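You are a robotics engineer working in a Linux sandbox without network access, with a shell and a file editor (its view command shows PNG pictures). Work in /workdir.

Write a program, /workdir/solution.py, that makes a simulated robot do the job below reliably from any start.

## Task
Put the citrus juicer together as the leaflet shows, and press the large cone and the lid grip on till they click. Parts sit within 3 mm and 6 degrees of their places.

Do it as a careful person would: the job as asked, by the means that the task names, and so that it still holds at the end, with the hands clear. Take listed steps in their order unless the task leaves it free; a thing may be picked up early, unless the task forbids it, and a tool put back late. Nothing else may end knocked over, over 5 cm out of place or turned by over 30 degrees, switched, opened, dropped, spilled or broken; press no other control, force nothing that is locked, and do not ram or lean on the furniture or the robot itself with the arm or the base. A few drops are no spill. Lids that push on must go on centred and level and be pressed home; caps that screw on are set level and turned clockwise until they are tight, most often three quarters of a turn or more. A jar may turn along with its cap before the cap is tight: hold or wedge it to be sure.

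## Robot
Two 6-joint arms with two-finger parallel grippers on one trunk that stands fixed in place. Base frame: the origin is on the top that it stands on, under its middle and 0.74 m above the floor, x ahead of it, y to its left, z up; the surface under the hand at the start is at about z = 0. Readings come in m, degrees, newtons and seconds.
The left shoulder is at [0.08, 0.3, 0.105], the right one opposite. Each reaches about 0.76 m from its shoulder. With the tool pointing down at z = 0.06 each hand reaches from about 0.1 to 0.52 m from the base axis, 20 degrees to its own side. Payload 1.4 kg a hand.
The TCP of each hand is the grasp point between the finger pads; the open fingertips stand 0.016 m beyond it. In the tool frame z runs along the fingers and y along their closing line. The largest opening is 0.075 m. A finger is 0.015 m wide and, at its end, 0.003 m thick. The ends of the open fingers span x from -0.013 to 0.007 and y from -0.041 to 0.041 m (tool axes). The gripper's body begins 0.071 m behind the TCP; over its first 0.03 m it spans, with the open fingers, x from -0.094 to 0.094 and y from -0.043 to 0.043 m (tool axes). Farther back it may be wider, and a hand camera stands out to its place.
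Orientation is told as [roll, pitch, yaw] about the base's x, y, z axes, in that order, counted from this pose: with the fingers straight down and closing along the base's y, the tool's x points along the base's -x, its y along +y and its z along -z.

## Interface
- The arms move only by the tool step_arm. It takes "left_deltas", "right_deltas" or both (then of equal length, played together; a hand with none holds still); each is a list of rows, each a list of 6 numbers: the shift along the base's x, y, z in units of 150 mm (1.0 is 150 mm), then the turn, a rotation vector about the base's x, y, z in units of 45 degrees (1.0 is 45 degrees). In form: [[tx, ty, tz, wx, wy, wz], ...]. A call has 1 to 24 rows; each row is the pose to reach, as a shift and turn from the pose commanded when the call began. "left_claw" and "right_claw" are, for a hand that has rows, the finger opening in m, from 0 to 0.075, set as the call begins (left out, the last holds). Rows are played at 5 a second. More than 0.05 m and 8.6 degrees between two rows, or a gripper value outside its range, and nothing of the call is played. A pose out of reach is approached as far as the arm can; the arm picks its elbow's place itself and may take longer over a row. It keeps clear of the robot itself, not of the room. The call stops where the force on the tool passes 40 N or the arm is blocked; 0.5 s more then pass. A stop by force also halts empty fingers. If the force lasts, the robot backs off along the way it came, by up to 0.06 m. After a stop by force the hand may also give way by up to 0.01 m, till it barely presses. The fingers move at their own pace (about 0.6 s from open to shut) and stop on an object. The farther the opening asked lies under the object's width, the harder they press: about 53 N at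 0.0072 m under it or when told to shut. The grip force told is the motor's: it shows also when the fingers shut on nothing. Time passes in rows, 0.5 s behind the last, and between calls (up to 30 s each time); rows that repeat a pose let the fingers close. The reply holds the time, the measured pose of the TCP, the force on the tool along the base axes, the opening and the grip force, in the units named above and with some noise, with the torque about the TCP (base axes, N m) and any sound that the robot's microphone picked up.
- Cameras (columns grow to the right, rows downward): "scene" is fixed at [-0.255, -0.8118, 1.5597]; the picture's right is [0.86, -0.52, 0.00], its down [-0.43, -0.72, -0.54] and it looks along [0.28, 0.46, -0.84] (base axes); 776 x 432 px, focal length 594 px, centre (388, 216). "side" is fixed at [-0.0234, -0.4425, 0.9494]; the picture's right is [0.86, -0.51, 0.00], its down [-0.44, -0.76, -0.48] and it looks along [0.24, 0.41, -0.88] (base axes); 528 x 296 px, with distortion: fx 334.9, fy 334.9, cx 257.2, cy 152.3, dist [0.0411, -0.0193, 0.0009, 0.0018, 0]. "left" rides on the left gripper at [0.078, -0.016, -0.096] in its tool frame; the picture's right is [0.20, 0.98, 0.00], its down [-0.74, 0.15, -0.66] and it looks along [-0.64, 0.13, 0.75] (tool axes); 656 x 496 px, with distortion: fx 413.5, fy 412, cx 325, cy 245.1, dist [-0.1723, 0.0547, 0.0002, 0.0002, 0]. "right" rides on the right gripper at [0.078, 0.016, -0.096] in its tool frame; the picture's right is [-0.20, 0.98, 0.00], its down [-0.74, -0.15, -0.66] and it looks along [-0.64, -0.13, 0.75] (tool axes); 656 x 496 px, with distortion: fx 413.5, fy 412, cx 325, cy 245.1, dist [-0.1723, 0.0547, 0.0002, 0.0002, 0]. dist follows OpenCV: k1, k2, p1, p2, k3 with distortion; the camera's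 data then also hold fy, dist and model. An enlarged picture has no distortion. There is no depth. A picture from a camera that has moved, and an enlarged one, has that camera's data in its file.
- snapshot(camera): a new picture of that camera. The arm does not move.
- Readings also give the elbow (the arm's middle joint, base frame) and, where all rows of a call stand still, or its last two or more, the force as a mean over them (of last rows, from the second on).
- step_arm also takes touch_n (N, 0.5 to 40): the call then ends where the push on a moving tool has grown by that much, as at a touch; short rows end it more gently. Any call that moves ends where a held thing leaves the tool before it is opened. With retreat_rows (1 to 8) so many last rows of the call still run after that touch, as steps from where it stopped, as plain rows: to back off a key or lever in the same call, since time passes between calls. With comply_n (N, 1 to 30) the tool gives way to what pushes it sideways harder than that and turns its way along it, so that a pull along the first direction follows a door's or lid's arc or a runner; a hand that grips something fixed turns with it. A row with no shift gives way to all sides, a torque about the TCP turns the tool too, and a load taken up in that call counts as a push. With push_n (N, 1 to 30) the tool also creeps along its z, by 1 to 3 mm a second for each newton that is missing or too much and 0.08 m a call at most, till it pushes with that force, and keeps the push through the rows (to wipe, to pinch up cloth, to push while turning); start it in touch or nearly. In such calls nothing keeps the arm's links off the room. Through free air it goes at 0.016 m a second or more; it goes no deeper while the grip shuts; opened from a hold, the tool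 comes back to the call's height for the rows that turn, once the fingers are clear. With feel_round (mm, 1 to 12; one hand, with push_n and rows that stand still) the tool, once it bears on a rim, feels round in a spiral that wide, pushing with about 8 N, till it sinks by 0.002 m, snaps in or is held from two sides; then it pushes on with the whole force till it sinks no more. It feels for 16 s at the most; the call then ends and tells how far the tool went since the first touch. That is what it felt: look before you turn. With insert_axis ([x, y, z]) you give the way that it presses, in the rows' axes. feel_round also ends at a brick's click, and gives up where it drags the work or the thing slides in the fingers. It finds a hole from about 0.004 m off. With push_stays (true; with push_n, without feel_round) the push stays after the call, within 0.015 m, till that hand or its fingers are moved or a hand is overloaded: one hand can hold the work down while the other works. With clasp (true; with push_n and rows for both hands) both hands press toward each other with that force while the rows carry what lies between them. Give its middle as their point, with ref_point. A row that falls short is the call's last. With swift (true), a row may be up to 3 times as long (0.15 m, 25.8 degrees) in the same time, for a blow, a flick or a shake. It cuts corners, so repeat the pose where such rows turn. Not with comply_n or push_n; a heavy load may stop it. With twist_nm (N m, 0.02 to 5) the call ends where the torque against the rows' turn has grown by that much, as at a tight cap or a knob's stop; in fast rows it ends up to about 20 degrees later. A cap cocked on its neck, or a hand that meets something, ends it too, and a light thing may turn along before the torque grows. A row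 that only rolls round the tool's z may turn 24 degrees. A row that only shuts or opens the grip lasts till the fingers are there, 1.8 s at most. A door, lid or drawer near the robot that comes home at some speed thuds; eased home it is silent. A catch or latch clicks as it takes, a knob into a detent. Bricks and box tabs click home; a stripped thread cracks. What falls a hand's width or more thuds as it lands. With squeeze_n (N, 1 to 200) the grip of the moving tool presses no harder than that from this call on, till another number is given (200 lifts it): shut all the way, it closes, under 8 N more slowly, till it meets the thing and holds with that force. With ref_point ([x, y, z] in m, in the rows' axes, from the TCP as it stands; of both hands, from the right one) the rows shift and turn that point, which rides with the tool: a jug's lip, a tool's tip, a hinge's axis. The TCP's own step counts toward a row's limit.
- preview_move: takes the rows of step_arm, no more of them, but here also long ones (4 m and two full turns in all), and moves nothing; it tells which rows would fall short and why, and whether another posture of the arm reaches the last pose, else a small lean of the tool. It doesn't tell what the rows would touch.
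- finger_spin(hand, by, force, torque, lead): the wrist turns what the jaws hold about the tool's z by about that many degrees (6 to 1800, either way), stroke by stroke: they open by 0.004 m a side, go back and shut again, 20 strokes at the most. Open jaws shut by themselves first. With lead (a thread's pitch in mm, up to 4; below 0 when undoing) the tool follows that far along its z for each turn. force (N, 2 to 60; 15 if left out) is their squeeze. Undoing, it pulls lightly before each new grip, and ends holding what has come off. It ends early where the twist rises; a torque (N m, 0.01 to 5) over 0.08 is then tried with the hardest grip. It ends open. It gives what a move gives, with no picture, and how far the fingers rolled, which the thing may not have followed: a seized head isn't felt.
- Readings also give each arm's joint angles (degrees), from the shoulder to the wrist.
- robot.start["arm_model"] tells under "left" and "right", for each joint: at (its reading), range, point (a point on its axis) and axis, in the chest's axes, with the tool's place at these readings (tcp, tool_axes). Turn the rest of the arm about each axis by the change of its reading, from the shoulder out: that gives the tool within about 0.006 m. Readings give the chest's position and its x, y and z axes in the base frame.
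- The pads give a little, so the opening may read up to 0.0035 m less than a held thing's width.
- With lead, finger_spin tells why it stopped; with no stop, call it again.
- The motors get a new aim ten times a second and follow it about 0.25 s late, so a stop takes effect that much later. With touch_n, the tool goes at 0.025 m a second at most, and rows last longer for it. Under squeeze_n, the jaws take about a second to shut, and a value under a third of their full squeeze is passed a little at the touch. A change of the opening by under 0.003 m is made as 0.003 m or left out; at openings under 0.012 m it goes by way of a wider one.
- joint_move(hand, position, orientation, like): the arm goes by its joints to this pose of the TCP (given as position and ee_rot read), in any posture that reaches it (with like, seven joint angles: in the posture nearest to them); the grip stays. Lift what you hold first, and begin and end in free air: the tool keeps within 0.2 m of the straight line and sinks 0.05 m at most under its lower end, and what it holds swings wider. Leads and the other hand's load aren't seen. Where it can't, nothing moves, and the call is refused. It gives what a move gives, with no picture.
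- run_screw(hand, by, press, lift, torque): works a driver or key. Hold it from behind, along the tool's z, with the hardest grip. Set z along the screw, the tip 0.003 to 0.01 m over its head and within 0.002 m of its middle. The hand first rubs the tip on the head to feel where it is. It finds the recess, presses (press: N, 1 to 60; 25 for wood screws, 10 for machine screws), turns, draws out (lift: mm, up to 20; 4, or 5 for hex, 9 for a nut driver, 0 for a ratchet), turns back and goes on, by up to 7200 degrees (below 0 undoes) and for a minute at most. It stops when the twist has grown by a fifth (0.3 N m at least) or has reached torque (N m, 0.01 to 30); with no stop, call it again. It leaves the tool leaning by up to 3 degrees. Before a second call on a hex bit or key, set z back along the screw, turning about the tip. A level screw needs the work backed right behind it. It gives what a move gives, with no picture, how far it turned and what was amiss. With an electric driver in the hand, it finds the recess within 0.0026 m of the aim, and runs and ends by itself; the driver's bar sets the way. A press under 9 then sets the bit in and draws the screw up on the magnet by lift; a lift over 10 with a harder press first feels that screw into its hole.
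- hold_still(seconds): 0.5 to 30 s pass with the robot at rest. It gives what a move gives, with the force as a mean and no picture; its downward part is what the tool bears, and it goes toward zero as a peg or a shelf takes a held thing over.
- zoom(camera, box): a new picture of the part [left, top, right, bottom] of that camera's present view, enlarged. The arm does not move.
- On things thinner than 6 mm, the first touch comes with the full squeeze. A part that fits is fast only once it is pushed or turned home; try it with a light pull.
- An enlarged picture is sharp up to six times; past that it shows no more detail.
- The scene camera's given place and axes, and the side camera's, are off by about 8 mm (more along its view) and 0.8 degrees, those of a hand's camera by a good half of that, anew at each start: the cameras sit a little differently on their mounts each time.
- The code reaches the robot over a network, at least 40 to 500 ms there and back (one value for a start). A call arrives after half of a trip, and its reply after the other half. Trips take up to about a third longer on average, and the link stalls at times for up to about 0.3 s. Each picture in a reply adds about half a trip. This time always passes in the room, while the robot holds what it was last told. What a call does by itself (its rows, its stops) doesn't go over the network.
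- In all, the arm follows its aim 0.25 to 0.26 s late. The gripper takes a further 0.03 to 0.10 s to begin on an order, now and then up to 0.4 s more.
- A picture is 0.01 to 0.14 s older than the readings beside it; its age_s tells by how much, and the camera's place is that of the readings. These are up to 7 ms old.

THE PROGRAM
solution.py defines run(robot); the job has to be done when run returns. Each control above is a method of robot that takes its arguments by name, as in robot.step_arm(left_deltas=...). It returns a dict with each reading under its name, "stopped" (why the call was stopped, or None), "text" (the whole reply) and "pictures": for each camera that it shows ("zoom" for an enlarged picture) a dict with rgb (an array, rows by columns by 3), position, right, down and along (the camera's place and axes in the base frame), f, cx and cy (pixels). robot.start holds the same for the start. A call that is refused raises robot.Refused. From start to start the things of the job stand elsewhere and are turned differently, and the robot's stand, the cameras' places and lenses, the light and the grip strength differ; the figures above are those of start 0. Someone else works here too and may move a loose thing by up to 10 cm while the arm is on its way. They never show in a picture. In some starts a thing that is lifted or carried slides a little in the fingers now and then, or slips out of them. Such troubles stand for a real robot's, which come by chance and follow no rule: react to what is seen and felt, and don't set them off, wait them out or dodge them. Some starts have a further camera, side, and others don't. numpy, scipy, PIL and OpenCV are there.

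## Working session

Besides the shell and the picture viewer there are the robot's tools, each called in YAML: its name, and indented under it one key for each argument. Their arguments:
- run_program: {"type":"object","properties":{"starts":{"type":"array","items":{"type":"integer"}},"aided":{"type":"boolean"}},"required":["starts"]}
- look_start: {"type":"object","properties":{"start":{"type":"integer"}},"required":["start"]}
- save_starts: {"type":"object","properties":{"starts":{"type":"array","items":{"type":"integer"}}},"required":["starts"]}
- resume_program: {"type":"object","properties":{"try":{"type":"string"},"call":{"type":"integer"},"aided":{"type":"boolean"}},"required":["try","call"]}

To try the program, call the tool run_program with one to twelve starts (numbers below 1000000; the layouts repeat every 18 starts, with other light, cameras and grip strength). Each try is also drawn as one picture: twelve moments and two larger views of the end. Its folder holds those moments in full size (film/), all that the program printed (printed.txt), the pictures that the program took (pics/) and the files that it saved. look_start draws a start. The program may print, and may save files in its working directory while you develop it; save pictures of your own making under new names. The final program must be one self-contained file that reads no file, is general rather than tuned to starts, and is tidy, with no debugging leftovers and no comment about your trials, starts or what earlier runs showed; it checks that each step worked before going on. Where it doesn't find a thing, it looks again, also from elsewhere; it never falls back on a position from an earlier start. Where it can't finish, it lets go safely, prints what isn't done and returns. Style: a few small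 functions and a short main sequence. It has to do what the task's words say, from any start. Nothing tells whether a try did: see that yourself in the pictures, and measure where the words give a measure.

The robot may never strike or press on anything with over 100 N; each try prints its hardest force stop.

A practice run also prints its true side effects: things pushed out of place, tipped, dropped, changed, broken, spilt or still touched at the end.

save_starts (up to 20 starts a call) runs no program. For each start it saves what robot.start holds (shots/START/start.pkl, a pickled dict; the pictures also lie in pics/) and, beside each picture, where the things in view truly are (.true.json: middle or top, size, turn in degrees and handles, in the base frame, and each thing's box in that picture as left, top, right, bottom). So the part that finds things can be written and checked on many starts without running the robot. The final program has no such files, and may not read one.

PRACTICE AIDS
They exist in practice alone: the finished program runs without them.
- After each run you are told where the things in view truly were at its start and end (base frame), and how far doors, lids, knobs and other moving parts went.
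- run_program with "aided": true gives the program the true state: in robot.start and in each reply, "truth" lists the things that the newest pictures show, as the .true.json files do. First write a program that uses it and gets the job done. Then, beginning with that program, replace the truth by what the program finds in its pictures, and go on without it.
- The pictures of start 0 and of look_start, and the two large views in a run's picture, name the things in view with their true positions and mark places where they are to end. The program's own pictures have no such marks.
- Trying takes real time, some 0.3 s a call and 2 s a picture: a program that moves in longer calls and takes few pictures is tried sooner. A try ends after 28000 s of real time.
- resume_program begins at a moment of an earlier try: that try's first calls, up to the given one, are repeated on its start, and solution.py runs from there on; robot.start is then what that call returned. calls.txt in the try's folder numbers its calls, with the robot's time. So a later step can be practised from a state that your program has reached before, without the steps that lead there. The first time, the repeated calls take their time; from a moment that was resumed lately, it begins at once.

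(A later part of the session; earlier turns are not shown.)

```bash
cd /workdir && cat src/c_*.py src/d_*.py
```

```text
# ---------------------------------------------------------------- fitting shapes to pictures

Edges = namedtuple('Edges', 'points uv normal weight pull')
Fit = namedtuple('Fit', 'score at cov edges')


class View:
    """A pinhole camera, the things that may stand in its way, and perhaps its picture."""

    def __init__(self, at, f, centre, size, rgb=None):
        self.at, self.f, self.centre, self.size, self.rgb = at, f, np.array(centre), np.array(size), rgb
        self.blockers, self.maps = [], {}
        if rgb is not None:
            self.smooth = cv2.GaussianBlur(rgb.astype(np.float32), (0, 0), 1.)

    def project(self, points):
        local = apply(inv(self.at), points)
        return self.centre + self.f * local[..., :2] / np.maximum(local[..., 2:], .001)

    def depth(self, point):
        return (point - self.at[:3, 3]) @ self.at[:3, 2]

    def along(self, shape, at, across, deep):
        """Covariance of a pose that is known within across, but within deep along the line of sight."""
        ray = unit(shape.middle(at) - self.at[:3, 3])
        return loose(across, 6 * DEG) + block_diag(np.outer(ray, ray) * deep ** 2, np.zeros((3, 3)))

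    def frames(self, points, margin=0.):
        """Which points lie within the picture, or within a margin of it."""
        slack = margin * self.f / np.maximum(self.depth(points), .1)[:, None]
        return (abs(self.project(points) - self.size / 2) < self.size / 2 - 4 + slack).all(1)

    def shows(self, points):
        free = self.frames(points)
        for solid, at in self.blockers:
            back = inv(at)
            free[free] = ~solid.hides(apply(back, points[free]), apply(back, self.at[:3, 3]))
        return free

    def sample(self, uv):
        return cv2.remap(self.smooth, uv.astype(np.float32), None, cv2.INTER_LINEAR,
                         borderMode=cv2.BORDER_REPLICATE)

    def edges(self, shape, at):
        """The edges of a shape that the view shows. pull: how far each moves along its normal
        for a shift and a turn of the shape about its middle."""
        points, ways, weights = shape.edges(apply(inv(at), self.at[:3, 3]))
        points, ways = apply(at, points), ways @ at[:3, :3].T
        free = self.shows(points)
        points, ways, weights = points[free], ways[free], weights[free]
        uv = self.project(points)
        tangent = (self.project(points + 1e-5 * ways) - uv) / 1e-5
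        normal = unit(tangent[:, ::-1] * [1, -1])
        pull = np.stack([((self.project(points + 1e-5 * e) - uv) * normal).sum(1) / 1e-5 for e in (X, Y, Z)], 1)
        weights = weights * np.minimum(1, 2 * norm(tangent, axis=1) / norm(pull, axis=1))
        return Edges(points, uv, normal, weights, np.c_[pull, np.cross(points - shape.middle(at), pull)])

    def edge_maps(self, scale):
        """For twelve directions, where an edge across that direction stands out in the picture, shrunk by scale."""
        if scale not in self.maps:
            small = cv2.resize(self.smooth, None, fx=scale, fy=scale, interpolation=cv2.INTER_AREA)
            gx, gy = (cv2.Sobel(small, cv2.CV_32F, i, 1 - i) / 8 for i in (1, 0))
            total = (gx * gx + gy * gy).sum(2)
            strength = total / (total + (small.mean(2) + 20) / 16)
            ways = [np.float32(((gx * np.cos(a) + gy * np.sin(a)) ** 2).sum(2) / (total + 1e-6)) ** 8 * strength
                    for a in np.arange(12) * 15 * DEG]
            self.maps[scale] = np.pad([cv2.GaussianBlur(way, (0, 0), 1) - cv2.GaussianBlur(way, (0, 0), 3)
                                       for way in ways], ((0, 0), (1, 1), (1, 1)))
        return self.maps[scale]

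    def matches(self, shape, at, shifts):
        """Roughly how well the shape's edges match the picture at each shift from a pose."""
        edges, depth = self.edges(shape, at), self.depth(shape.middle(at))
        if edges.weight.sum() < 10 or depth < .05:
            return np.zeros(len(shifts))
        scale = min(1., 2 ** (np.round(2 * np.log2(depth / (self.f * shape.grain))) / 2))
        maps, every = self.edge_maps(scale), slice(None, None, len(edges.uv) // 120 + 1)
        uv = (self.project(edges.points[every] + shifts[:, None]) + .5) * scale + 1
        u, v = np.clip(uv, 0, np.array(maps.shape[:0:-1]) - 1).astype(int).transpose(2, 0, 1)
        way = np.round(np.arctan2(*edges.normal[every].T[::-1]) / (15 * DEG)).astype(int) % 12
        return maps[way, v, u] @ edges.weight[every] / edges.weight[every].sum()

    def tinted(self, shape, uv):
        """How near the picture's colour at these pixels is to the shape's, from 0 to 1."""
        if shape.tint is None:
            return np.ones(uv.shape[:-1])
        levels = np.log(self.sample(uv) + 8)
        return np.exp(-.5 * (((levels[..., :2] - levels[..., 1:] - shape.tint[0]) / shape.tint[1]) ** 2).sum(-1) ** 2)

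    def overlap(self, shape, at):
        """How well a shape's silhouette and the patch of its colour cover each other, from 0 to 1."""
        if shape.tint is None:
            return 1.
        outline = self.project(apply(at, shape.skin))
        spread = np.linspace(-.65, .65, 50) * np.ptp(outline, axis=0).max()
        uv = (outline.min(0) + outline.max(0)) / 2 + np.column_stack(grid(spread, spread))
        inside = (np.c_[uv, np.ones(len(uv))] @ ConvexHull(outline).equations.T).max(1) < 0
        colour = self.tinted(shape, uv[None])[0] > .4
        return (inside & colour).sum() / (inside | colour).sum()


def edge_peaks(view, uv, normal, reach, count):
    """Offsets along the normals and strengths (0 to 1) of the picture's edges near each pixel."""
    offsets = np.arange(-reach - 2, reach + 3.)
    tangent = normal[:, ::-1] * [1, -1]
    line = uv[:, None] + offsets[:, None] * normal[:, None]
    strips = np.stack([view.sample(line + k * tangent[:, None]) for k in (-3, -1, 1, 3)])
    level = np.sqrt(strips.mean((0, 3))[:, 1:-1] + 20) / 12
    rise = norm((strips[:, :, 2:] - strips[:, :, :-2]).mean(0), axis=2) / 2 / level
    drift = norm((strips[2:] - strips[:2]).mean(0)[:, 1:-1], axis=2) / 4 / level
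    left, mid, right = rise[:, :-2], rise[:, 1:-1], rise[:, 2:]
    peak = (mid >= left) & (mid > right) & (mid > 2 * drift[:, 1:-1])
    where = offsets[2:-2] + .5 * (left - right) / np.minimum(left - 2 * mid + right, -1e-6)
    strength = peak * (mid ** 2 / (mid ** 2 + 4) + .02 * np.log1p(mid)) / 1.08
    best = np.argsort(-strength, axis=1)[:, :count]
    return np.take_along_axis(where, best, 1), np.take_along_axis(strength, best, 1)


def agreement(moves, where, strength, width):
    """For trial moves of the edge points: the support by the best edge of the picture, and its offset."""
    support = strength * np.exp(-.5 * ((where - moves[..., None]) / width) ** 2)
    best = support.argmax(-1)[..., None]
    return support.max(-1), np.take_along_axis(np.broadcast_to(where, support.shape), best, -1)[..., 0]


def fit(view, shape, guess, doubt):
    """Fit a shape's edges to a view, from a guess with this covariance of shift and turn.
    The score is the share of the edges that were found."""
    root = np.linalg.cholesky(doubt)
    at, done, fine = guess, np.zeros(6), max(.8, view.f / 2500)
    for trials, scale in ((120, 1), (40, .3), (1, 0), (1, 0)):
        _, uv, normal, weight, pull = view.edges(shape, at)
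        if weight.sum() < 10:
            return Fit(0, guess, doubt, 0)
        pull = pull @ root
        play = np.percentile(norm(pull, axis=1), 80) * scale
        where, strength = edge_peaks(view, uv, normal, int(np.clip(2.5 * play, 4, 90)), 8 if scale else 3)
        steps = RANDOM.normal(size=(trials, 6)) * scale * (np.arange(trials) > 0)[:, None]
        for width in np.geomspace(max(play / 3, 1.5 * fine), fine, 7):
            support, offset = agreement(steps @ pull.T, where, strength, width)
            w = support * weight / (3 * width) ** 2
            info = (w[:, None] * pull.T) @ pull + np.eye(6)
            steps = np.linalg.solve(info, ((w * offset) @ pull - done)[..., None])[..., 0]
        score = agreement(steps @ pull.T, where, strength, 1.3 * fine)[0] @ weight / weight.sum()
        best = np.argmax(score - .004 * ((steps + done) ** 2).sum(1))
        at, done = changed(at, root @ steps[best], shape.middle(at)), done + steps[best]
    return Fit(score[best], at, root @ inv(info[best]) @ root.T, weight.sum())


def peaks(scores, places, apart, count):
    """The indices of the best scores whose places lie well apart."""
    scores, found = scores.copy(), []
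    while len(found) < count and scores.max() > 0:
        found.append(scores.argmax())
        scores[norm(places - places[found[-1]], axis=1) < apart] = 0
    return found


def likely_shifts(view, shape, guess, reach, plane):
    """Three poses, shifted along two axes by up to reach, at which the shape's edges match best."""
    steps = np.arange(-reach, reach, 1.2 * shape.grain)
    shifts = np.column_stack(grid(steps, steps)) @ plane
    return [pose(shift=shifts[i]) @ guess for i in peaks(view.matches(shape, guess, shifts), shifts, .008, 3)]


def loose(shift, turn):
    """Covariance of a pose that is known this well."""
    return np.diag(np.r_[[shift] * 3, [turn] * 3] ** 2)


def best_fit(fits):
    return max(fits, key=lambda found: found.score)


# ---------------------------------------------------------------- what is known

class Belief:
    """A Kalman filter over the errors of all poses. An owner's sway is the Jacobian of its pose."""

    def __init__(self):
        self.cov, self.owners = np.zeros((0, 0)), []

    def enrol(self, owner, spread):
        owner.slots = len(self.cov) + np.arange(len(spread))
        self.cov = block_diag(self.cov, np.diag(np.square(spread)))
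        self.owners.append(owner)

    def widen(self, slots, spread, keep=1.):
        self.cov[slots] *= keep
        self.cov[:, slots] *= keep
        self.cov[slots, slots] += np.square(spread)

    def surprise(self, jacobian, miss, noise):
        return miss @ np.linalg.solve(jacobian @ self.cov @ jacobian.T + noise, miss)

    def update(self, jacobian, miss, noise):
        total = jacobian @ self.cov @ jacobian.T + noise
        gain = np.linalg.solve(total, jacobian @ self.cov).T
        self.cov -= gain @ total @ gain.T
        self.cov = (self.cov + self.cov.T) / 2
        for owner in self.owners:
            owner.correct(gain[owner.slots] @ miss)


class Placed:
    """Something whose pose is known relative to its carrier: an arm, a part, or None for the table."""

    def __init__(self, belief, spread, carrier=None, local=None):
        self.belief, self.carrier, self.local = belief, carrier, local
        belief.enrol(self, spread)

    def place(self):
        return self.carrier.place() @ self.local if self.carrier else self.local

    def sway(self):
        sway = self.carrier.sway() if self.carrier else np.zeros((6, len(self.belief.cov)))
        sway[:, self.slots] += adjoint(self.place())
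        return sway

    def correct(self, step):
        if self.local is not None:
            self.local = self.local @ pose(step[3:], step[:3])

    def put(self, at):
        self.local = inv(self.carrier.place()) @ at if self.carrier else at


class Part(Placed):
    """A shape, and what is known of its pose."""

    def __init__(self, belief, name, shape, design=None, carrier=None, local=None):
        super().__init__(belief, np.full(6, 2e-4), carrier, local)
        self.name, self.shape, self.design, self.trust, self.clicked = name, shape, design, 0., False

    @property
    def known(self):
        return self.local is not None and (not isinstance(self.carrier, Part) or self.carrier.known)

    def middle(self):
        return self.shape.middle(self.place())

    def sample(self):
        return self.shape.sample(self.place())

    def forget(self):
        self.carrier = self.local = None

    def unsettle(self, shift, turn, keep=1.):
        self.belief.widen(self.slots, [shift] * 3 + [turn] * 3, keep)

    def hand_to(self, carrier):
        """From now on it moves with another carrier."""
        at, before = self.place(), self.sway()
        self.carrier = carrier
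        self.put(at)
        transfer = np.eye(len(self.belief.cov))
        transfer[self.slots] += adjoint(inv(at)) @ (before - self.sway())
        self.belief.cov = transfer @ self.belief.cov @ transfer.T

    def lies_at(self, height, give, level=None):
        """Tell the belief how high its lowest point is, within give, and that it is upright within level."""
        at = self.place()
        jacobian = (adjoint(pose(shift=-at[:3, 3])) @ self.sway())[2:5]
        miss = np.r_[height - apply(at, self.shape.skin)[:, 2].min(), turn_between(at[:3, 2], Z)[:2]]
        self.belief.update(jacobian, miss, np.diag([give, level or 99, level or 99]) ** 2)


def camera_pose(picture):
    return framed([picture[axis] for axis in ('right', 'down', 'along')], picture['position'])


class Eye(Placed):
    """A camera, on an arm or fixed in the room."""

    def __init__(self, cell, name, arm=None):
        super().__init__(cell.belief, np.array([.008, .008, .012, .014, .014, .014]) * (.57 if arm else 1), arm)
        self.cell, self.name, self.lens = cell, name, cell.robot.start['pictures'][name]
        self.size = np.array(self.lens['rgb'].shape[1::-1])
        self.put(camera_pose(self.lens))
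        self.as_read = self.local

    def picture(self, points=None):
        """A picture without distortion, enlarged to these points."""
        low, high = np.zeros(2), self.size
        if points is not None:
            local = apply(inv(self.place()), points)
            ray = np.clip(local[:, :2] / np.maximum(local[:, 2:], .01), -1, 1)
            r2, (k1, k2) = (ray ** 2).sum(1, keepdims=True), self.lens.get('dist', (0, 0))[:2]
            uv = ray * (1 + k1 * r2 + k2 * r2 ** 2) * self.lens['f'] + [self.lens['cx'], self.lens['cy']]
            half = self.size / 2 * np.clip((np.ptp(uv, axis=0) / self.size).max(), 1 / 6, 1)
            centre = np.clip((uv.min(0) + uv.max(0)) / 2, half, self.size - half)
            low, high = centre - half, centre + half
        shot = self.cell.call('zoom', camera=self.name, box=[int(v) for v in (*low, *high)])['pictures']['zoom']
        if self.carrier:
            self.carrier.note(camera_pose(shot) @ inv(self.as_read), self.carrier.joints)
        return View(self.place(), shot['f'], (shot['cx'] - .5, shot['cy'] - .5), shot['rgb'].shape[1::-1], shot['rgb'])

    def aim(self, view, part):
        """Bring a view's pose and blockers up to date for a look at a part."""
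        view.at, view.blockers = self.place(), self.cell.blockers(self, part)

    def jacobian(self, part):
        """How the errors shift and turn a part as this camera sees it."""
        return adjoint(pose(shift=-part.middle())) @ (part.sway() - self.sway())

    def doubt(self, part):
        jacobian = self.jacobian(part)
        return jacobian @ self.belief.cov @ jacobian.T

    def surround(self, part, margin):
        """Points around all the room that a part may take up."""
        margin += 2.5 * np.sqrt(np.diag(self.doubt(part))[:3].max())
        ways = np.vstack([np.eye(3), -np.eye(3)]) * margin
        return (apply(part.place(), part.shape.hull.corners)[:, None] + ways).reshape(-1, 3)

    def look(self, *parts, reach=0.):
        """Measure parts in one close picture. The last is sought within reach of where it is expected.
        Tells whether the picture shows that one."""
        view = self.picture(np.vstack([self.surround(part, .004 + reach * .7) for part in parts]))
        for part in parts[:-1]:
            self.measure(view, part)
        return self.measure(view, parts[-1], reach)

    def measure(self, view, part, reach=0.):
        self.aim(view, part)
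        shape, guess, doubt = part.shape, part.place(), 3 * self.doubt(part) + loose(.001, DEG)
        spread = np.sqrt(np.diag(doubt)[:3].max())
        found = fit(view, shape, guess, doubt)
        if spread > .008 or (reach and found.score < shape.sure + .15):
            plane = view.at[:3, :2].T if isinstance(part.carrier, Arm) else np.array([X, Y])
            guesses = likely_shifts(view, shape, guess, min(max(reach, 1.5 * spread), .11), plane)
            fits = [fit(view, shape, at, view.along(shape, at, .006, max(spread, reach / 6))) for at in guesses]
            found = best_fit([found] + [far for far in fits if far.score > found.score + .04])
        return self.absorb(part, found, sought=reach > 0)

    def absorb(self, part, found, sought=True):
        """Let a fit correct the belief, if it is good enough to be the part. A part of the juicer
        is taken to be far from its place only if it was sought, and then the whole juicer is."""
        if found.score < .8 * part.shape.sure:
            return False
        middle = part.shape.middle(found.at)
        miss = np.r_[middle - part.middle(), change(part.place(), found.at)[3:]]
        ray = middle - self.place()[:3, 3]
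        noise = found.cov + loose(2.5e-4, .4 * DEG) + block_diag(np.outer(ray, ray) * .007 ** 2, np.zeros((3, 3)))
        if not part.shape.keyed:
            noise[3:, 3:] += np.outer(found.at[:3, 2], found.at[:3, 2])
        if self.belief.surprise(self.jacobian(part), miss, noise) > 20:
            fast = part in self.cell.stack or part is self.cell.socket
            if fast and not sought:
                return False
            (self.cell.base if fast else part).unsettle(norm(miss[:3]), norm(miss[3:]))
        self.belief.update(self.jacobian(part), miss, noise)
        return True

    def find_turn(self, part, period):
        """Find how a part is turned about its axis."""
        view = self.picture(apply(part.place(), part.shape.envelope))
        self.aim(view, part)
        doubt, axis = 3 * self.doubt(part) + loose(.001, DEG), part.place()[:3, 2]
        doubt[3:, 3:] += np.outer(axis, axis) * (5 * DEG) ** 2
        found = best_fit(fit(view, part.shape, part.place() @ pose(Z * turn), doubt)
                         for turn in np.arange(0, period, 10 * DEG))
        if found.score >= part.shape.sure:
            part.local = part.local @ pose(Z * change(np.eye(4), inv(part.place()) @ found.at)[5])
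            self.belief.widen(part.slots[5:], .2, 0)
        return self.absorb(part, found)
```

```bash
cd /workdir && cat src/e_*.py
```

```text
# ---------------------------------------------------------------- the arms

JOINTS = [0, 1, 3, 4, 5, 6]
NOD, FLEX = ([1], [2]), ([3, 4], [0, 1])  # the shoulder for height, the wrist for the two ways across
FRICTION = np.array([.25, .85, .75, .7, .5, .5]) * DEG
STIFFNESS = np.array([80, 80, 80, 10, 10, 10])
SLACK = np.array([.12, .12, .15, .25, .25, .25]) * DEG
ELBOW_STRAIGHT = 20 * DEG


class Chain:
    """The kinematics of an arm as its readings have them."""

    def __init__(self, start, side):
        model, chest = start['arm_model'][side], framed(start['chest axes'], start['chest position'])
        self.zero, self.limits = np.radians(model['at'])[JOINTS], np.radians(model['range'])[JOINTS]
        self.limits[2, 0] = ELBOW_STRAIGHT
        self.points = apply(chest, np.array(model['point'])[JOINTS])
        self.axes = unit(np.array(model['axis'])[JOINTS]) @ chest[:3, :3].T
        self.tool = chest @ framed(model['tool_axes'], model['tcp'])
        self.screws = np.zeros((6, 4, 4))
        self.screws[:, :3, :3], self.screws[:, :3, 3] = skew(self.axes), np.cross(self.points, self.axes)

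    def forward(self, joints):
        """Tool poses, joint axes and joint places."""
        angles = (joints - self.zero)[..., None, None]
        links = np.eye(4) + np.sin(angles) * self.screws + (1 - np.cos(angles)) * (self.screws @ self.screws)
        for i in range(1, 6):
            links[..., i, :, :] = links[..., i - 1, :, :] @ links[..., i, :, :]
        axes, points = ((links[..., :3, :3] @ v[..., None])[..., 0] for v in (self.axes, self.points))
        return links[..., 5, :, :] @ self.tool, axes, points + links[..., :3, 3]

    def solve(self, goals, seed=None):
        """Joint angles for tool poses, and how far they are from their limits (-1: out of reach)."""
        joints = np.tile(self.zero if seed is None else seed, goals.shape[:-2] + (1,))
        if seed is None:
            wrist = goals[..., :3, 3] - .16 * goals[..., :3, 2] - self.points[0]
            joints[..., 0] = np.arctan2(wrist[..., 1], wrist[..., 0]) * self.axes[0, 2]
        for _ in range(16):
            at, axes, points = self.forward(joints)
            miss = change(at, goals) * [1, 1, 1, .2, .2, .2]
            if abs(miss).max() < 2e-5:
                break
            pull = np.concatenate([np.cross(axes, at[..., None, :3, 3] - points), .2 * axes], -1)
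            step = np.linalg.solve(pull @ pull.swapaxes(-1, -2) + 1e-5 * np.eye(6), pull @ miss[..., None])[..., 0]
            step /= np.maximum(1, 2 * abs(step).max(-1, keepdims=True))
            joints = np.clip(joints + step, *self.limits.T)
        room = np.minimum(joints - self.limits[:, 0], self.limits[:, 1] - joints).min(-1)
        return joints, np.where(norm(miss, axis=-1) < .001, room, -1)


class Arm:
    """An arm. Its true pose is its reading with the errors of its stand and of its joints."""

    def __init__(self, cell, side):
        self.cell, self.side, self.chain = cell, side, Chain(cell.robot.start, side)
        self.shoulder, self.joints, self.load = self.chain.points[0], self.chain.zero, None
        self.stand, self.offsets, self.slack = np.eye(4), np.zeros(6), np.zeros(6)
        self.friction = np.outer([-1, 1], FRICTION)
        cell.belief.enrol(self, np.r_[[.004] * 3, [.01] * 3, [.012] * 3, [.04] * 3, SLACK])
        self.read(cell.robot.start)
        self.aimed, self.eye = self.joints, Eye(cell, side, self)
        self.fingers = Part(cell.belief, 'fingers', OPEN_FINGERS, carrier=self, local=np.eye(4))

    def read(self, reply):
        turn = Rotation.from_euler('xyz', reply[self.side + '_ee_rot'], degrees=True).as_rotvec()
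        at = pose(turn, reply[self.side + '_position']) @ pointing(0, 0)
        self.note(at, np.radians(reply[self.side + '_joint angles'])[JOINTS])
        self.opening = reply[self.side + '_grip_width']

    def note(self, at, joints):
        """Take in a new reading of the tool's pose. The joints' slack changes as they move."""
        joints = self.chain.solve(at, joints)[0]
        keep = np.exp(-max(norm(joints - self.joints) - .002, 0) / .4)
        self.cell.belief.widen(self.slots[12:], SLACK * np.sqrt(1 - keep ** 2), keep)
        self.joints, self.slack = joints, self.slack * keep

    def posture(self, joints):
        """True tool pose, joint axes and joint places for these readings."""
        at, axes, points = self.chain.forward(joints + self.offsets + self.slack)
        return self.stand @ at, axes @ self.stand[:3, :3].T, apply(self.stand, points)

    def place(self):
        return self.posture(self.joints)[0]

    def solve(self, goals, near=False):
        """Readings that bring the tool truly to these poses, and their room to the limits."""
        error = self.offsets + self.slack
        joints, room = self.chain.solve(inv(self.stand) @ goals, self.joints + error if near else None)
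        return joints - error, room - abs(error[2])

    def sway(self):
        _, axes, points = self.posture(self.joints)
        turns = np.c_[np.cross(points, axes), axes].T
        sway = np.zeros((6, len(self.cell.belief.cov)))
        sway[:, self.slots] = np.hstack([adjoint(pose(shift=self.shoulder)), turns, turns])
        return sway

    def correct(self, step):
        self.stand = changed(self.stand, step[:6], self.shoulder)
        self.offsets, self.slack = self.offsets + step[6:12], self.slack + step[12:]

    def bearing(self, point):
        return np.arctan2(*(point - self.shoulder)[1::-1])

    def nodded(self, joints, angle):
        """A posture, raised by the shoulder."""
        return joints - np.eye(6)[1] * angle

    def turned(self, joints, outward):
        """A posture, turned by an angle from straight ahead toward the arm's own side."""
        return np.r_[np.sign(self.shoulder[1]) * self.chain.axes[0, 2] * outward, joints[1:]]

    def solids(self, opening):
        """Fingers, hand and camera, each with its pose in the tool's frame."""
        fingers = [(finger, pose(shift=Y * side * opening / 2)) for finger, side in zip(FINGERS, (1, -1))]
        return fingers + [(solid, np.eye(4)) for solid in HAND] + [(CAMERA, self.eye.local)]

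    def skeleton(self, joints):
        """The tool's pose, and the line through the links up to the motor that juts out of the wrist."""
        tool, axes, points = self.posture(joints)
        return tool, np.vstack([points[:5], points[4] + .03 * axes[4] * np.sign(axes[4] @ (points[4] - points[5]))])

    def body(self):
        """The solids of the hand and the links, each with its pose."""
        tool, pivots = self.skeleton(self.joints)
        links = [Solid(np.vstack([a + LINK.corners, b + LINK.corners])) for a, b in zip(pivots, pivots[1:])]
        return [(solid, tool @ at) for solid, at in self.solids(self.opening)] + [(link, np.eye(4)) for link in links]

    def command(self, aims, opening=None, **options):
        """Send the joints' aims, one for each row."""
        aims = np.clip(aims, *(self.chain.limits + [DEG / 2, -DEG / 2]).T)
        if opening is not None:
            options[self.side + '_claw'] = float(np.clip(opening, 0, WIDEST))
        for rows in np.array_split(aims, (len(aims) + 23) // 24):
            poses = self.chain.forward(np.vstack([self.aimed, rows]))[0]
            deltas = change(poses[0], poses[1:]) / np.repeat([.15, 45 * DEG], 3)
            reply = self.cell.call('step_arm', **{self.side + '_deltas': deltas.tolist()}, **options)
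            stop = reply['stopped'] or ('out of reach' in reply['text'] and 'a pose is out of reach')
            self.aimed = self.joints if stop else rows[-1]
            if self.load and self.opening < .6 * self.load.design.pinch[2] - .001:
                part, self.load = self.load, None
                self.cell.lose(part)
                raise Setback(f'the {part.name} slipped out')
            if stop or 'leant on' in reply['text']:
                raise Setback(stop or 'an arm touched something')

    def play(self, path, opening=None, free=True):
        """Follow a path of readings, each joint aimed past it by what its friction holds back.
        In free air, what the joints end off the path tells their friction better."""
        weight, lead, aims = self.load.design.weight if self.load else 0, np.zeros(6), []
        for step, joints in zip(np.diff([self.joints, *path], axis=0), path):
            lead = np.clip(lead + 10 * step, *self.friction)
            aims.append(joints + lead + self.strain(joints, weight))
        self.command(self.ramp(aims[0])[:-1] + aims + [aims[-1], aims[-1], aims[-1] - lead], opening)
        if free:
            self.friction += (self.friction == lead) * (path[-1] - self.joints) / 4
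            self.friction = np.clip(self.friction, np.outer([-1.7, .3], FRICTION), np.outer([-.3, 1.7], FRICTION))

    def strain(self, joints, force):
        """How far past a posture the soft joints are aimed to bear a downward force at the pads."""
        tool, axes, points = self.chain.forward(joints)
        return np.cross(axes, apply(tool, PAD * Z) - points)[:, 2] * force / STIFFNESS

    def ramp(self, aim):
        """Small steps from the last aim to another."""
        return list(np.linspace(self.aimed, aim, int(abs(aim - self.aimed).sum() / (4 * DEG)) + 2)[1:])

    def glide(self, goal, stride=.008, free=True):
        """Move the tool in a straight line."""
        step = change(self.place(), goal)
        count = int(max(norm(step[:3]) / stride, norm(step[3:]) / (3 * DEG))) + 3
        path, room = self.solve(changed(self.place(), np.outer(eased(count), step)), near=True)
        if room[-1] < -.5:
            raise Setback('a pose is out of reach')
        self.play(path, free=free)

    def nudge(self, point, shift, joints, ways):
        """Shift a point that moves with the tool by a few joints alone, which spares the others' friction."""
        _, axes, points = self.posture(self.joints)
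        pull, step = np.cross(axes, point - points)[np.ix_(joints, ways)], np.zeros(6)
        step[joints] = np.linalg.lstsq(pull.T, shift[ways], rcond=.2)[0]
        self.play(self.joints + np.outer(eased(3 + int(norm(shift[ways]) / .002)), step), free=False)

    def settle(self, goal, within, spot=PAD * Z):
        """Glide to a pose, and nudge a spot of the tool's frame to where it should be. Tells what is left."""
        for _ in range(6):
            point = apply(self.place(), spot)
            miss = apply(goal, spot) - point
            if norm(miss[:2]) > .003 or abs(miss[2]) > .006 or norm(change(self.place(), goal)[3:]) > 2 * DEG:
                self.glide(goal, .005)
            elif abs(miss[2]) > within + .001:
                self.nudge(point, miss, *NOD)
            elif norm(miss[:2]) > within:
                self.nudge(point, miss, *FLEX)
            else:
                break
        return norm(apply(goal, spot) - apply(self.place(), spot))

    def relax(self):
        self.command(self.ramp(self.joints) + [self.joints])

    def grip(self, opening, **options):
        """Rest where the arm is, and move the fingers."""
        self.command(self.ramp(self.joints) + [self.joints] * 5, opening, **options)

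    def bear_down(self, tool, force):
        """Push the pads straight down from a tool pose, by the give of the joints."""
        joints = self.solve(tool, near=True)[0]
        lead = self.strain(joints, -force)
        aim = joints + lead + np.clip(lead, -FRICTION, FRICTION)
        self.command(self.ramp(aim) + [aim])
```

```bash
cd /workdir && cat src/f_*.py
```

```text
# ---------------------------------------------------------------- the cell, and planning in it

BOARD = .008
PERCHES = np.radians([(0, -15, 80, 80, 90, 0), (0, 2, 72, 62, 90, 0)])


class Cell:
    """The robot and the parts."""

    def __init__(self, robot):
        self.robot, self.belief = robot, Belief()
        self.arms, self.scene = [Arm(self, 'left'), Arm(self, 'right')], Eye(self, 'scene')
        self.base = Part(self.belief, 'base', BASE)
        self.steps = [Part(self.belief, design.name, design.shape, design) for design in STEPS]
        self.shaft, self.jug = self.steps[:2]
        self.socket = Part(self.belief, 'socket', SOCKET, carrier=self.base, local=raised(np.eye(4), .0553))
        self.handle = Part(self.belief, 'handle', HANDLE, carrier=self.jug)
        self.holder = Part(self.belief, 'holder', RACKED_SHAFT)
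        self.parts = [self.base, *self.steps, self.socket, self.handle, self.holder]
        self.stack, self.spots, self.whim = [self.base], [], 0.

    def call(self, control, **arguments):
        try:
            reply = getattr(self.robot, control)(**arguments)
        except self.robot.Refused as refusal:
            raise Setback(str(refusal)) from None
        for arm in self.arms:
            if control != 'zoom':
                arm.read(reply)
            if arm.load and any(sound in reply.get('heard', '') for sound in ('snap', 'click')):
                arm.load.clicked = on_juicer(self, arm.load.place())
        return reply

    def lose(self, part):
        """A part has left the fingers. Over the juicer it has most likely fallen to its seat."""
        if on_juicer(self, part.place()):
            part.hand_to(self.base)
            part.put(on_axis(self, part))
            part.unsettle(.007, 8 * DEG)
        else:
            part.forget()

    def other(self, arm):
        return self.arms[arm is self.arms[0]]

    def guide(self, part, height):
        """The part on which another is centred when its foot is this high over the base's."""
        name = part.design.host if height > part.design.entry - .012 else part.design.bed
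        return next(p for p in self.parts if p.name == name)

    def blockers(self, eye, part, own=True):
        """The arms and parts that may hide a part from a camera."""
        if part and part.shape is OPEN_FINGERS:
            return []
        arms = [solid for arm in self.arms for solid in arm.body()[:3 * own if arm.eye is eye else None]]
        return arms + [(p.shape, p.place()) for p in [self.base, *self.steps, self.holder]
                       if p.known and p is not part and (part is self.shaft or not p.shape.clear)
                       and not (part is self.socket and p is self.base)]


class Room:
    """The free room for an arm. Parts that it works on may come closer; so may a load's foot."""

    def __init__(self, arm, close=(), absent=(), alone=False):
        cell, self.arm = arm.cell, arm
        known = [p for p in cell.parts if p.known]
        carried = [p for p in known if arm in (p.carrier, getattr(p.carrier, 'carrier', None))]
        self.load = [(p.shape.hull, inv(arm.place()) @ p.place()) for p in carried if p not in absent]
        clouds = [(apply(p.place(), p.shape.skin), .01 * (p in close)) for p in known
                  if p not in carried and p not in absent]
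        post = np.mean([a.shoulder for a in cell.arms], 0) * [0, 1, 0] - .03 * X
        clouds.append((apply(pose(shift=post), POST.skin), -.02))
        if not alone:
            other = cell.other(arm)
            clouds += [(apply(at, solid.skin), -.015) for solid, at in other.body()]
        self.points = np.vstack([points for points, _ in clouds])
        self.spare = np.concatenate([np.full(len(points), spare) for points, spare in clouds])
        self.front = max([p.middle()[0] + p.shape.radius for p in known if p not in carried] + [.48])

    def behind_front(self, points):
        """How far points stay back from where the leaflet may stand."""
        return (self.front + .03 + .35 * points[:, 2] - points[:, 0]).min()

    def clearance(self, joints, opening, floor=BOARD):
        """The least gap between the arm and anything else. floor: how low the fingers may come."""
        tool, pivots = self.arm.skeleton(joints)
        near = norm(self.points - apply(tool, -.08 * Z), axis=1) < .26
        own = np.vstack([np.linspace(pivots[0] * [1, 1, 0], pivots[0] + .05 * Z, 6), np.linspace(*pivots[1:3], 10)])
        points, spare = np.vstack([self.points[near], own]), np.r_[self.spare[near], [-.046] * 6, [-.038] * 10]
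        gaps = [self.behind_front(pivots) - .045]
        for i, (solid, at) in enumerate(self.arm.solids(opening) + self.load):
            corners = apply(tool @ at, solid.corners)
            gaps += [(solid.gaps(apply(inv(tool @ at), points)) + spare).min(),
                     corners[:, 2].min() - (floor if i < 2 else max(floor, BOARD)), self.behind_front(corners)]
        for a, b in zip(pivots[1:], pivots[2:]):
            along = np.clip((self.points - a) @ (b - a) / norm(b - a) ** 2, 0, 1)
            gaps.append((norm(self.points - a - along[:, None] * (b - a), axis=1) + self.spare).min() - .042)
        return min(gaps)


def sweep(arm, start, end):
    """A gentle path in the joints from one posture to another."""
    poses = arm.chain.forward(np.linspace(start, end, 11))[0]
    steps = change(poses[:-1], poses[1:])
    count = int(16 * max(norm(steps[:, :3], axis=1).max() / .04, norm(steps[:, 3:], axis=1).max() / (6 * DEG))) + 3
    return start + np.outer(eased(count), end - start)


def travel(arm, goal, opening=None):
    """Go to a posture by the first way that is free: directly or by raised postures."""
    room, start = Room(arm), arm.joints
    width = max(arm.opening, opening or 0)
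    wanted = min(.025, room.clearance(start, width), room.clearance(goal, width)) - .002
    ways = [[], [np.r_[start[0], goal[1:]]], [np.r_[goal[0], start[1:]]]]
    ways += [[arm.nodded(start, angle), arm.nodded(goal, angle)] for angle in (.15, .4)]
    for headings in ([(start[0] + goal[0]) / 2], [start[0]], [goal[0]], [start[0], goal[0]]):
        ways += [[np.r_[heading, perch[1:]] for heading in headings] for perch in PERCHES]
    best, best_gap = None, -np.inf
    for way in ways:
        stops = [start, *way, goal]
        path = np.vstack([sweep(arm, a, b) for a, b in zip(stops, stops[1:])])
        gap = min(room.clearance(joints, width) for joints in path)
        if gap > best_gap + .002:
            best, best_gap = path, gap
        if gap >= wanted:
            break
    if best_gap < min(wanted, .005):
        raise Setback('no way is free')
    arm.play(best, opening)


def park(arm):
    goal = arm.turned(PERCHES[0], 20 * DEG)
    if norm(arm.joints - goal) > .15:
        travel(arm, goal, None if arm.load else WIDEST)


def viewpoint(arm, points, part=None, slope=45 * DEG, distance=.28, aside=0., clear=.03, alone=False):
    """The posture from which the camera best shows these points, near the wished slope, distance
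    and bearing of its look, and how far it falls short of that."""
    target, room, eye = points.mean(0), Room(arm, alone=alone), arm.eye
    sight = unit(eye.local[:3, 2] - .33 * eye.local[:3, 1])
    turn, tilt, length = grid(np.arange(-60, 61, 15) * DEG, np.arange(-20, 66, 10) * DEG,
                              distance * np.array([.65, .8, 1, 1.2, 1.45, 1.75]))
    tools = pointing(arm.bearing(target) + turn, tilt)
    tools[:, :3, 3] = target - (tools[:, :3, :3] @ (eye.local[:3, 3] + np.outer(length, sight))[..., None])[..., 0]
    joints, leeway = arm.solve(tools)
    cost = abs(np.arcsin(-tools[:, 2, :3] @ sight) - slope) + abs(np.log(length / distance)) + .5 * abs(turn - aside)
    cost += arm.cell.whim * RANDOM.random(len(cost))
    blockers, best, best_cost = arm.cell.blockers(eye, part, own=False), None, np.inf
    floor = .05 if all(p.known for p in arm.cell.steps) else .1
    for i in np.argsort(cost):
        if cost[i] < best_cost and leeway[i] > 5 * DEG and room.clearance(joints[i], WIDEST, floor) > clear:
            view = View(tools[i] @ eye.local, .87 * eye.lens['f'], eye.size / 2, eye.size)
            view.blockers = [(solid, tools[i] @ at) for solid, at in arm.solids(WIDEST)[:3]] + blockers
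            total = cost[i] + 2 * (1 - view.shows(points).mean())
            if total < best_cost:
                best, best_cost = joints[i], total
    return best_cost, best


def view_from(arm, points, part=None, **wishes):
    """Go where the camera shows these points. Tells whether there is such a place."""
    joints = viewpoint(arm, points, part, **wishes)[1]
    if joints is not None:
        travel(arm, joints, WIDEST)
    return joints is not None


def inspect(cell, part, **wishes):
    """Bring the hand camera that can see a part best to it, and return that camera."""
    arm = min(cell.arms, key=lambda arm: viewpoint(arm, part.sample(), part, alone=True, **wishes)[0])
    park(cell.other(arm))
    view_from(arm, part.sample(), part, **wishes)
    return arm.eye


# ---------------------------------------------------------------- choosing grasps

LEANS = np.arange(-180, 180, 5) * DEG


def span(part):
    """How wide the fingers open to take a part."""
    return min(part.design.pinch[2] + part.design.gape, WIDEST)


def grasps(part):
    """Tool poses in a part's frame, one for each side and lean."""
    radius, height, _ = part.design.pinch
    side, lean = grid([1, -1] if radius else [0], LEANS)
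    pads = pose(Z * 30 * DEG * part.shape.keyed, np.outer(side * radius, Y) + height * Z)
    return pads @ pointing(0, lean) @ pose(shift=-PAD * Z)


def lowest(part, at):
    return apply(at, part.shape.skin)[:, 2].min()


def on_juicer(cell, at):
    return norm((at - cell.base.place())[:2, 3]) < .08


def rise(cell, part, at):
    """How far above this pose the part, or the fingers round it, are clear of what is there."""
    own = apply(at, part.shape.skin)[:, 2].max() - apply(at, part.design.pinch[1] * Z)[2] + .025
    if not on_juicer(cell, at):
        return own
    return max(own, max(apply(p.place(), p.shape.skin)[:, 2].max() for p in cell.stack) + .015 - lowest(part, at))


def ratings(arm, part, at, holds):
    """For each of the holds: how well the arm has the part at this pose and above it (0: not at all,
    1: easily), and the tool's pose at the best spin about the part's axis."""
    cell, there = arm.cell, not arm.load and np.allclose(at, part.place())
    room = Room(arm, [part] + cell.stack * bool(on_juicer(cell, at)), [] if there else [part], alone=True)
    spins = pose(np.outer(np.arange(0, 360, 60 if part.shape.keyed else 15) * DEG, Z))
    tools = at @ spins @ holds[:, None]
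    rating, floor = np.zeros(tools.shape[:2]), lowest(part, at) - .01
    tried = tuple(np.nonzero((tools[..., 2, 2] < -.15) & (abs(tools[..., 2, 1]) < .45)))
    if len(tried[0]):
        joints, leeway = arm.solve(raised(tools[tried][:, None], np.array([0, rise(cell, part, at)])))
        ease = np.minimum(leeway.min(1) / (15 * DEG), 1) - .06 * norm(joints[:, 0, 4:] - [np.pi / 2, 0], axis=1) \
            - .1 * joints[:, 0, 1].clip(0) ** 2 - .35 * np.arccos(-tools[tried][:, 2, 2]) ** 2
        ease *= 1 - cell.whim * RANDOM.random(len(ease))
        for k in np.argsort(-ease):
            hold, spin = tried[0][k], tried[1][k]
            if ease[k] > max(rating[hold].max(), .1):
                gap = min(room.clearance(q, span(part), floor) for q in joints[k])
                rating[hold, spin] = ease[k] * np.clip(gap / .012, 0, 1)
    return rating.max(1), tools[np.arange(len(tools)), rating.argmax(1)]


def on_axis(cell, part, height=None):
    """The centred pose at which a part's foot is this high over the base's, by default at its seat."""
    height = height or part.design.seat
    guide, base = cell.guide(part, height).place(), cell.base.place()
    at = guide @ pose(shift=Z * (height - (inv(base) @ guide)[2, 3]))
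    return changed(at, np.r_[0, 0, 0, turn_between(at[:3, 2], base[:3, 2])])


def stations(arm, part, tilts):
    """Poses in which an arm may lay a part down, at the handiest of the places that have been cleared."""
    taken = np.vstack([p.sample() for p in arm.cell.parts if p.known and part not in (p, p.carrier)])
    free = [spot for spot in arm.cell.spots if norm((taken - spot)[:, :2], axis=1).min() > part.shape.size + .01]
    return [pose(shift=spot + BOARD * Z) @ rest for rest in rests(part.shape, tilts, 30)
            for spot in sorted(free, key=lambda spot: abs(norm((spot - arm.shoulder)[:2]) - .33))[:1]]


def plan(cell, part):
    """The arm and its tool's pose to take a part, and where to bring it: onto the juicer (None) if one
    grasp serves at both ends, or else to the pose on the table from which it gets there most easily.
    Onto its side a part may be let drop from a tilt of 15 degrees."""
    holds, at = grasps(part), part.place()
    takes, tools = map(np.array, zip(*[ratings(arm, part, at, holds) for arm in cell.arms]))
    ends, rated = [None], [[ratings(arm, part, on_axis(cell, part), holds)[0] for arm in cell.arms]]
    if np.minimum(takes, rated[0]).max() < .3:
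        ends += [end for arm in cell.arms for end in stations(arm, part, [0, *part.shape.tilts()])]
        rated += [[ratings(arm, part, end, holds)[0] for arm in cell.arms] for end in ends[1:]]
    rated = np.array(rated)
    lying = np.array([end is not None and abs(end[2, 2]) < .9 for end in ends])[:, None, None]
    puts = np.maximum(rated, .8 * lying * np.maximum(np.roll(rated, 3, -1), np.roll(rated, -3, -1)))
    links, worth = np.minimum(rated[:, None], puts).max((2, 3)), np.eye(len(ends))[0]
    for _ in range(3):
        worth[1:] = .6 * np.minimum(links[1:], worth).max(1)
    rating = np.minimum(np.minimum(takes, puts), worth[:, None, None]) * (1 + .2 * takes * puts)
    end, side, hold = np.unravel_index(rating.argmax(), rating.shape)
    if rating.max() < .03:
        raise Setback(f'there is no way to take the {part.name}')
    return cell.arms[side], tools[side, hold], ends[end]
```

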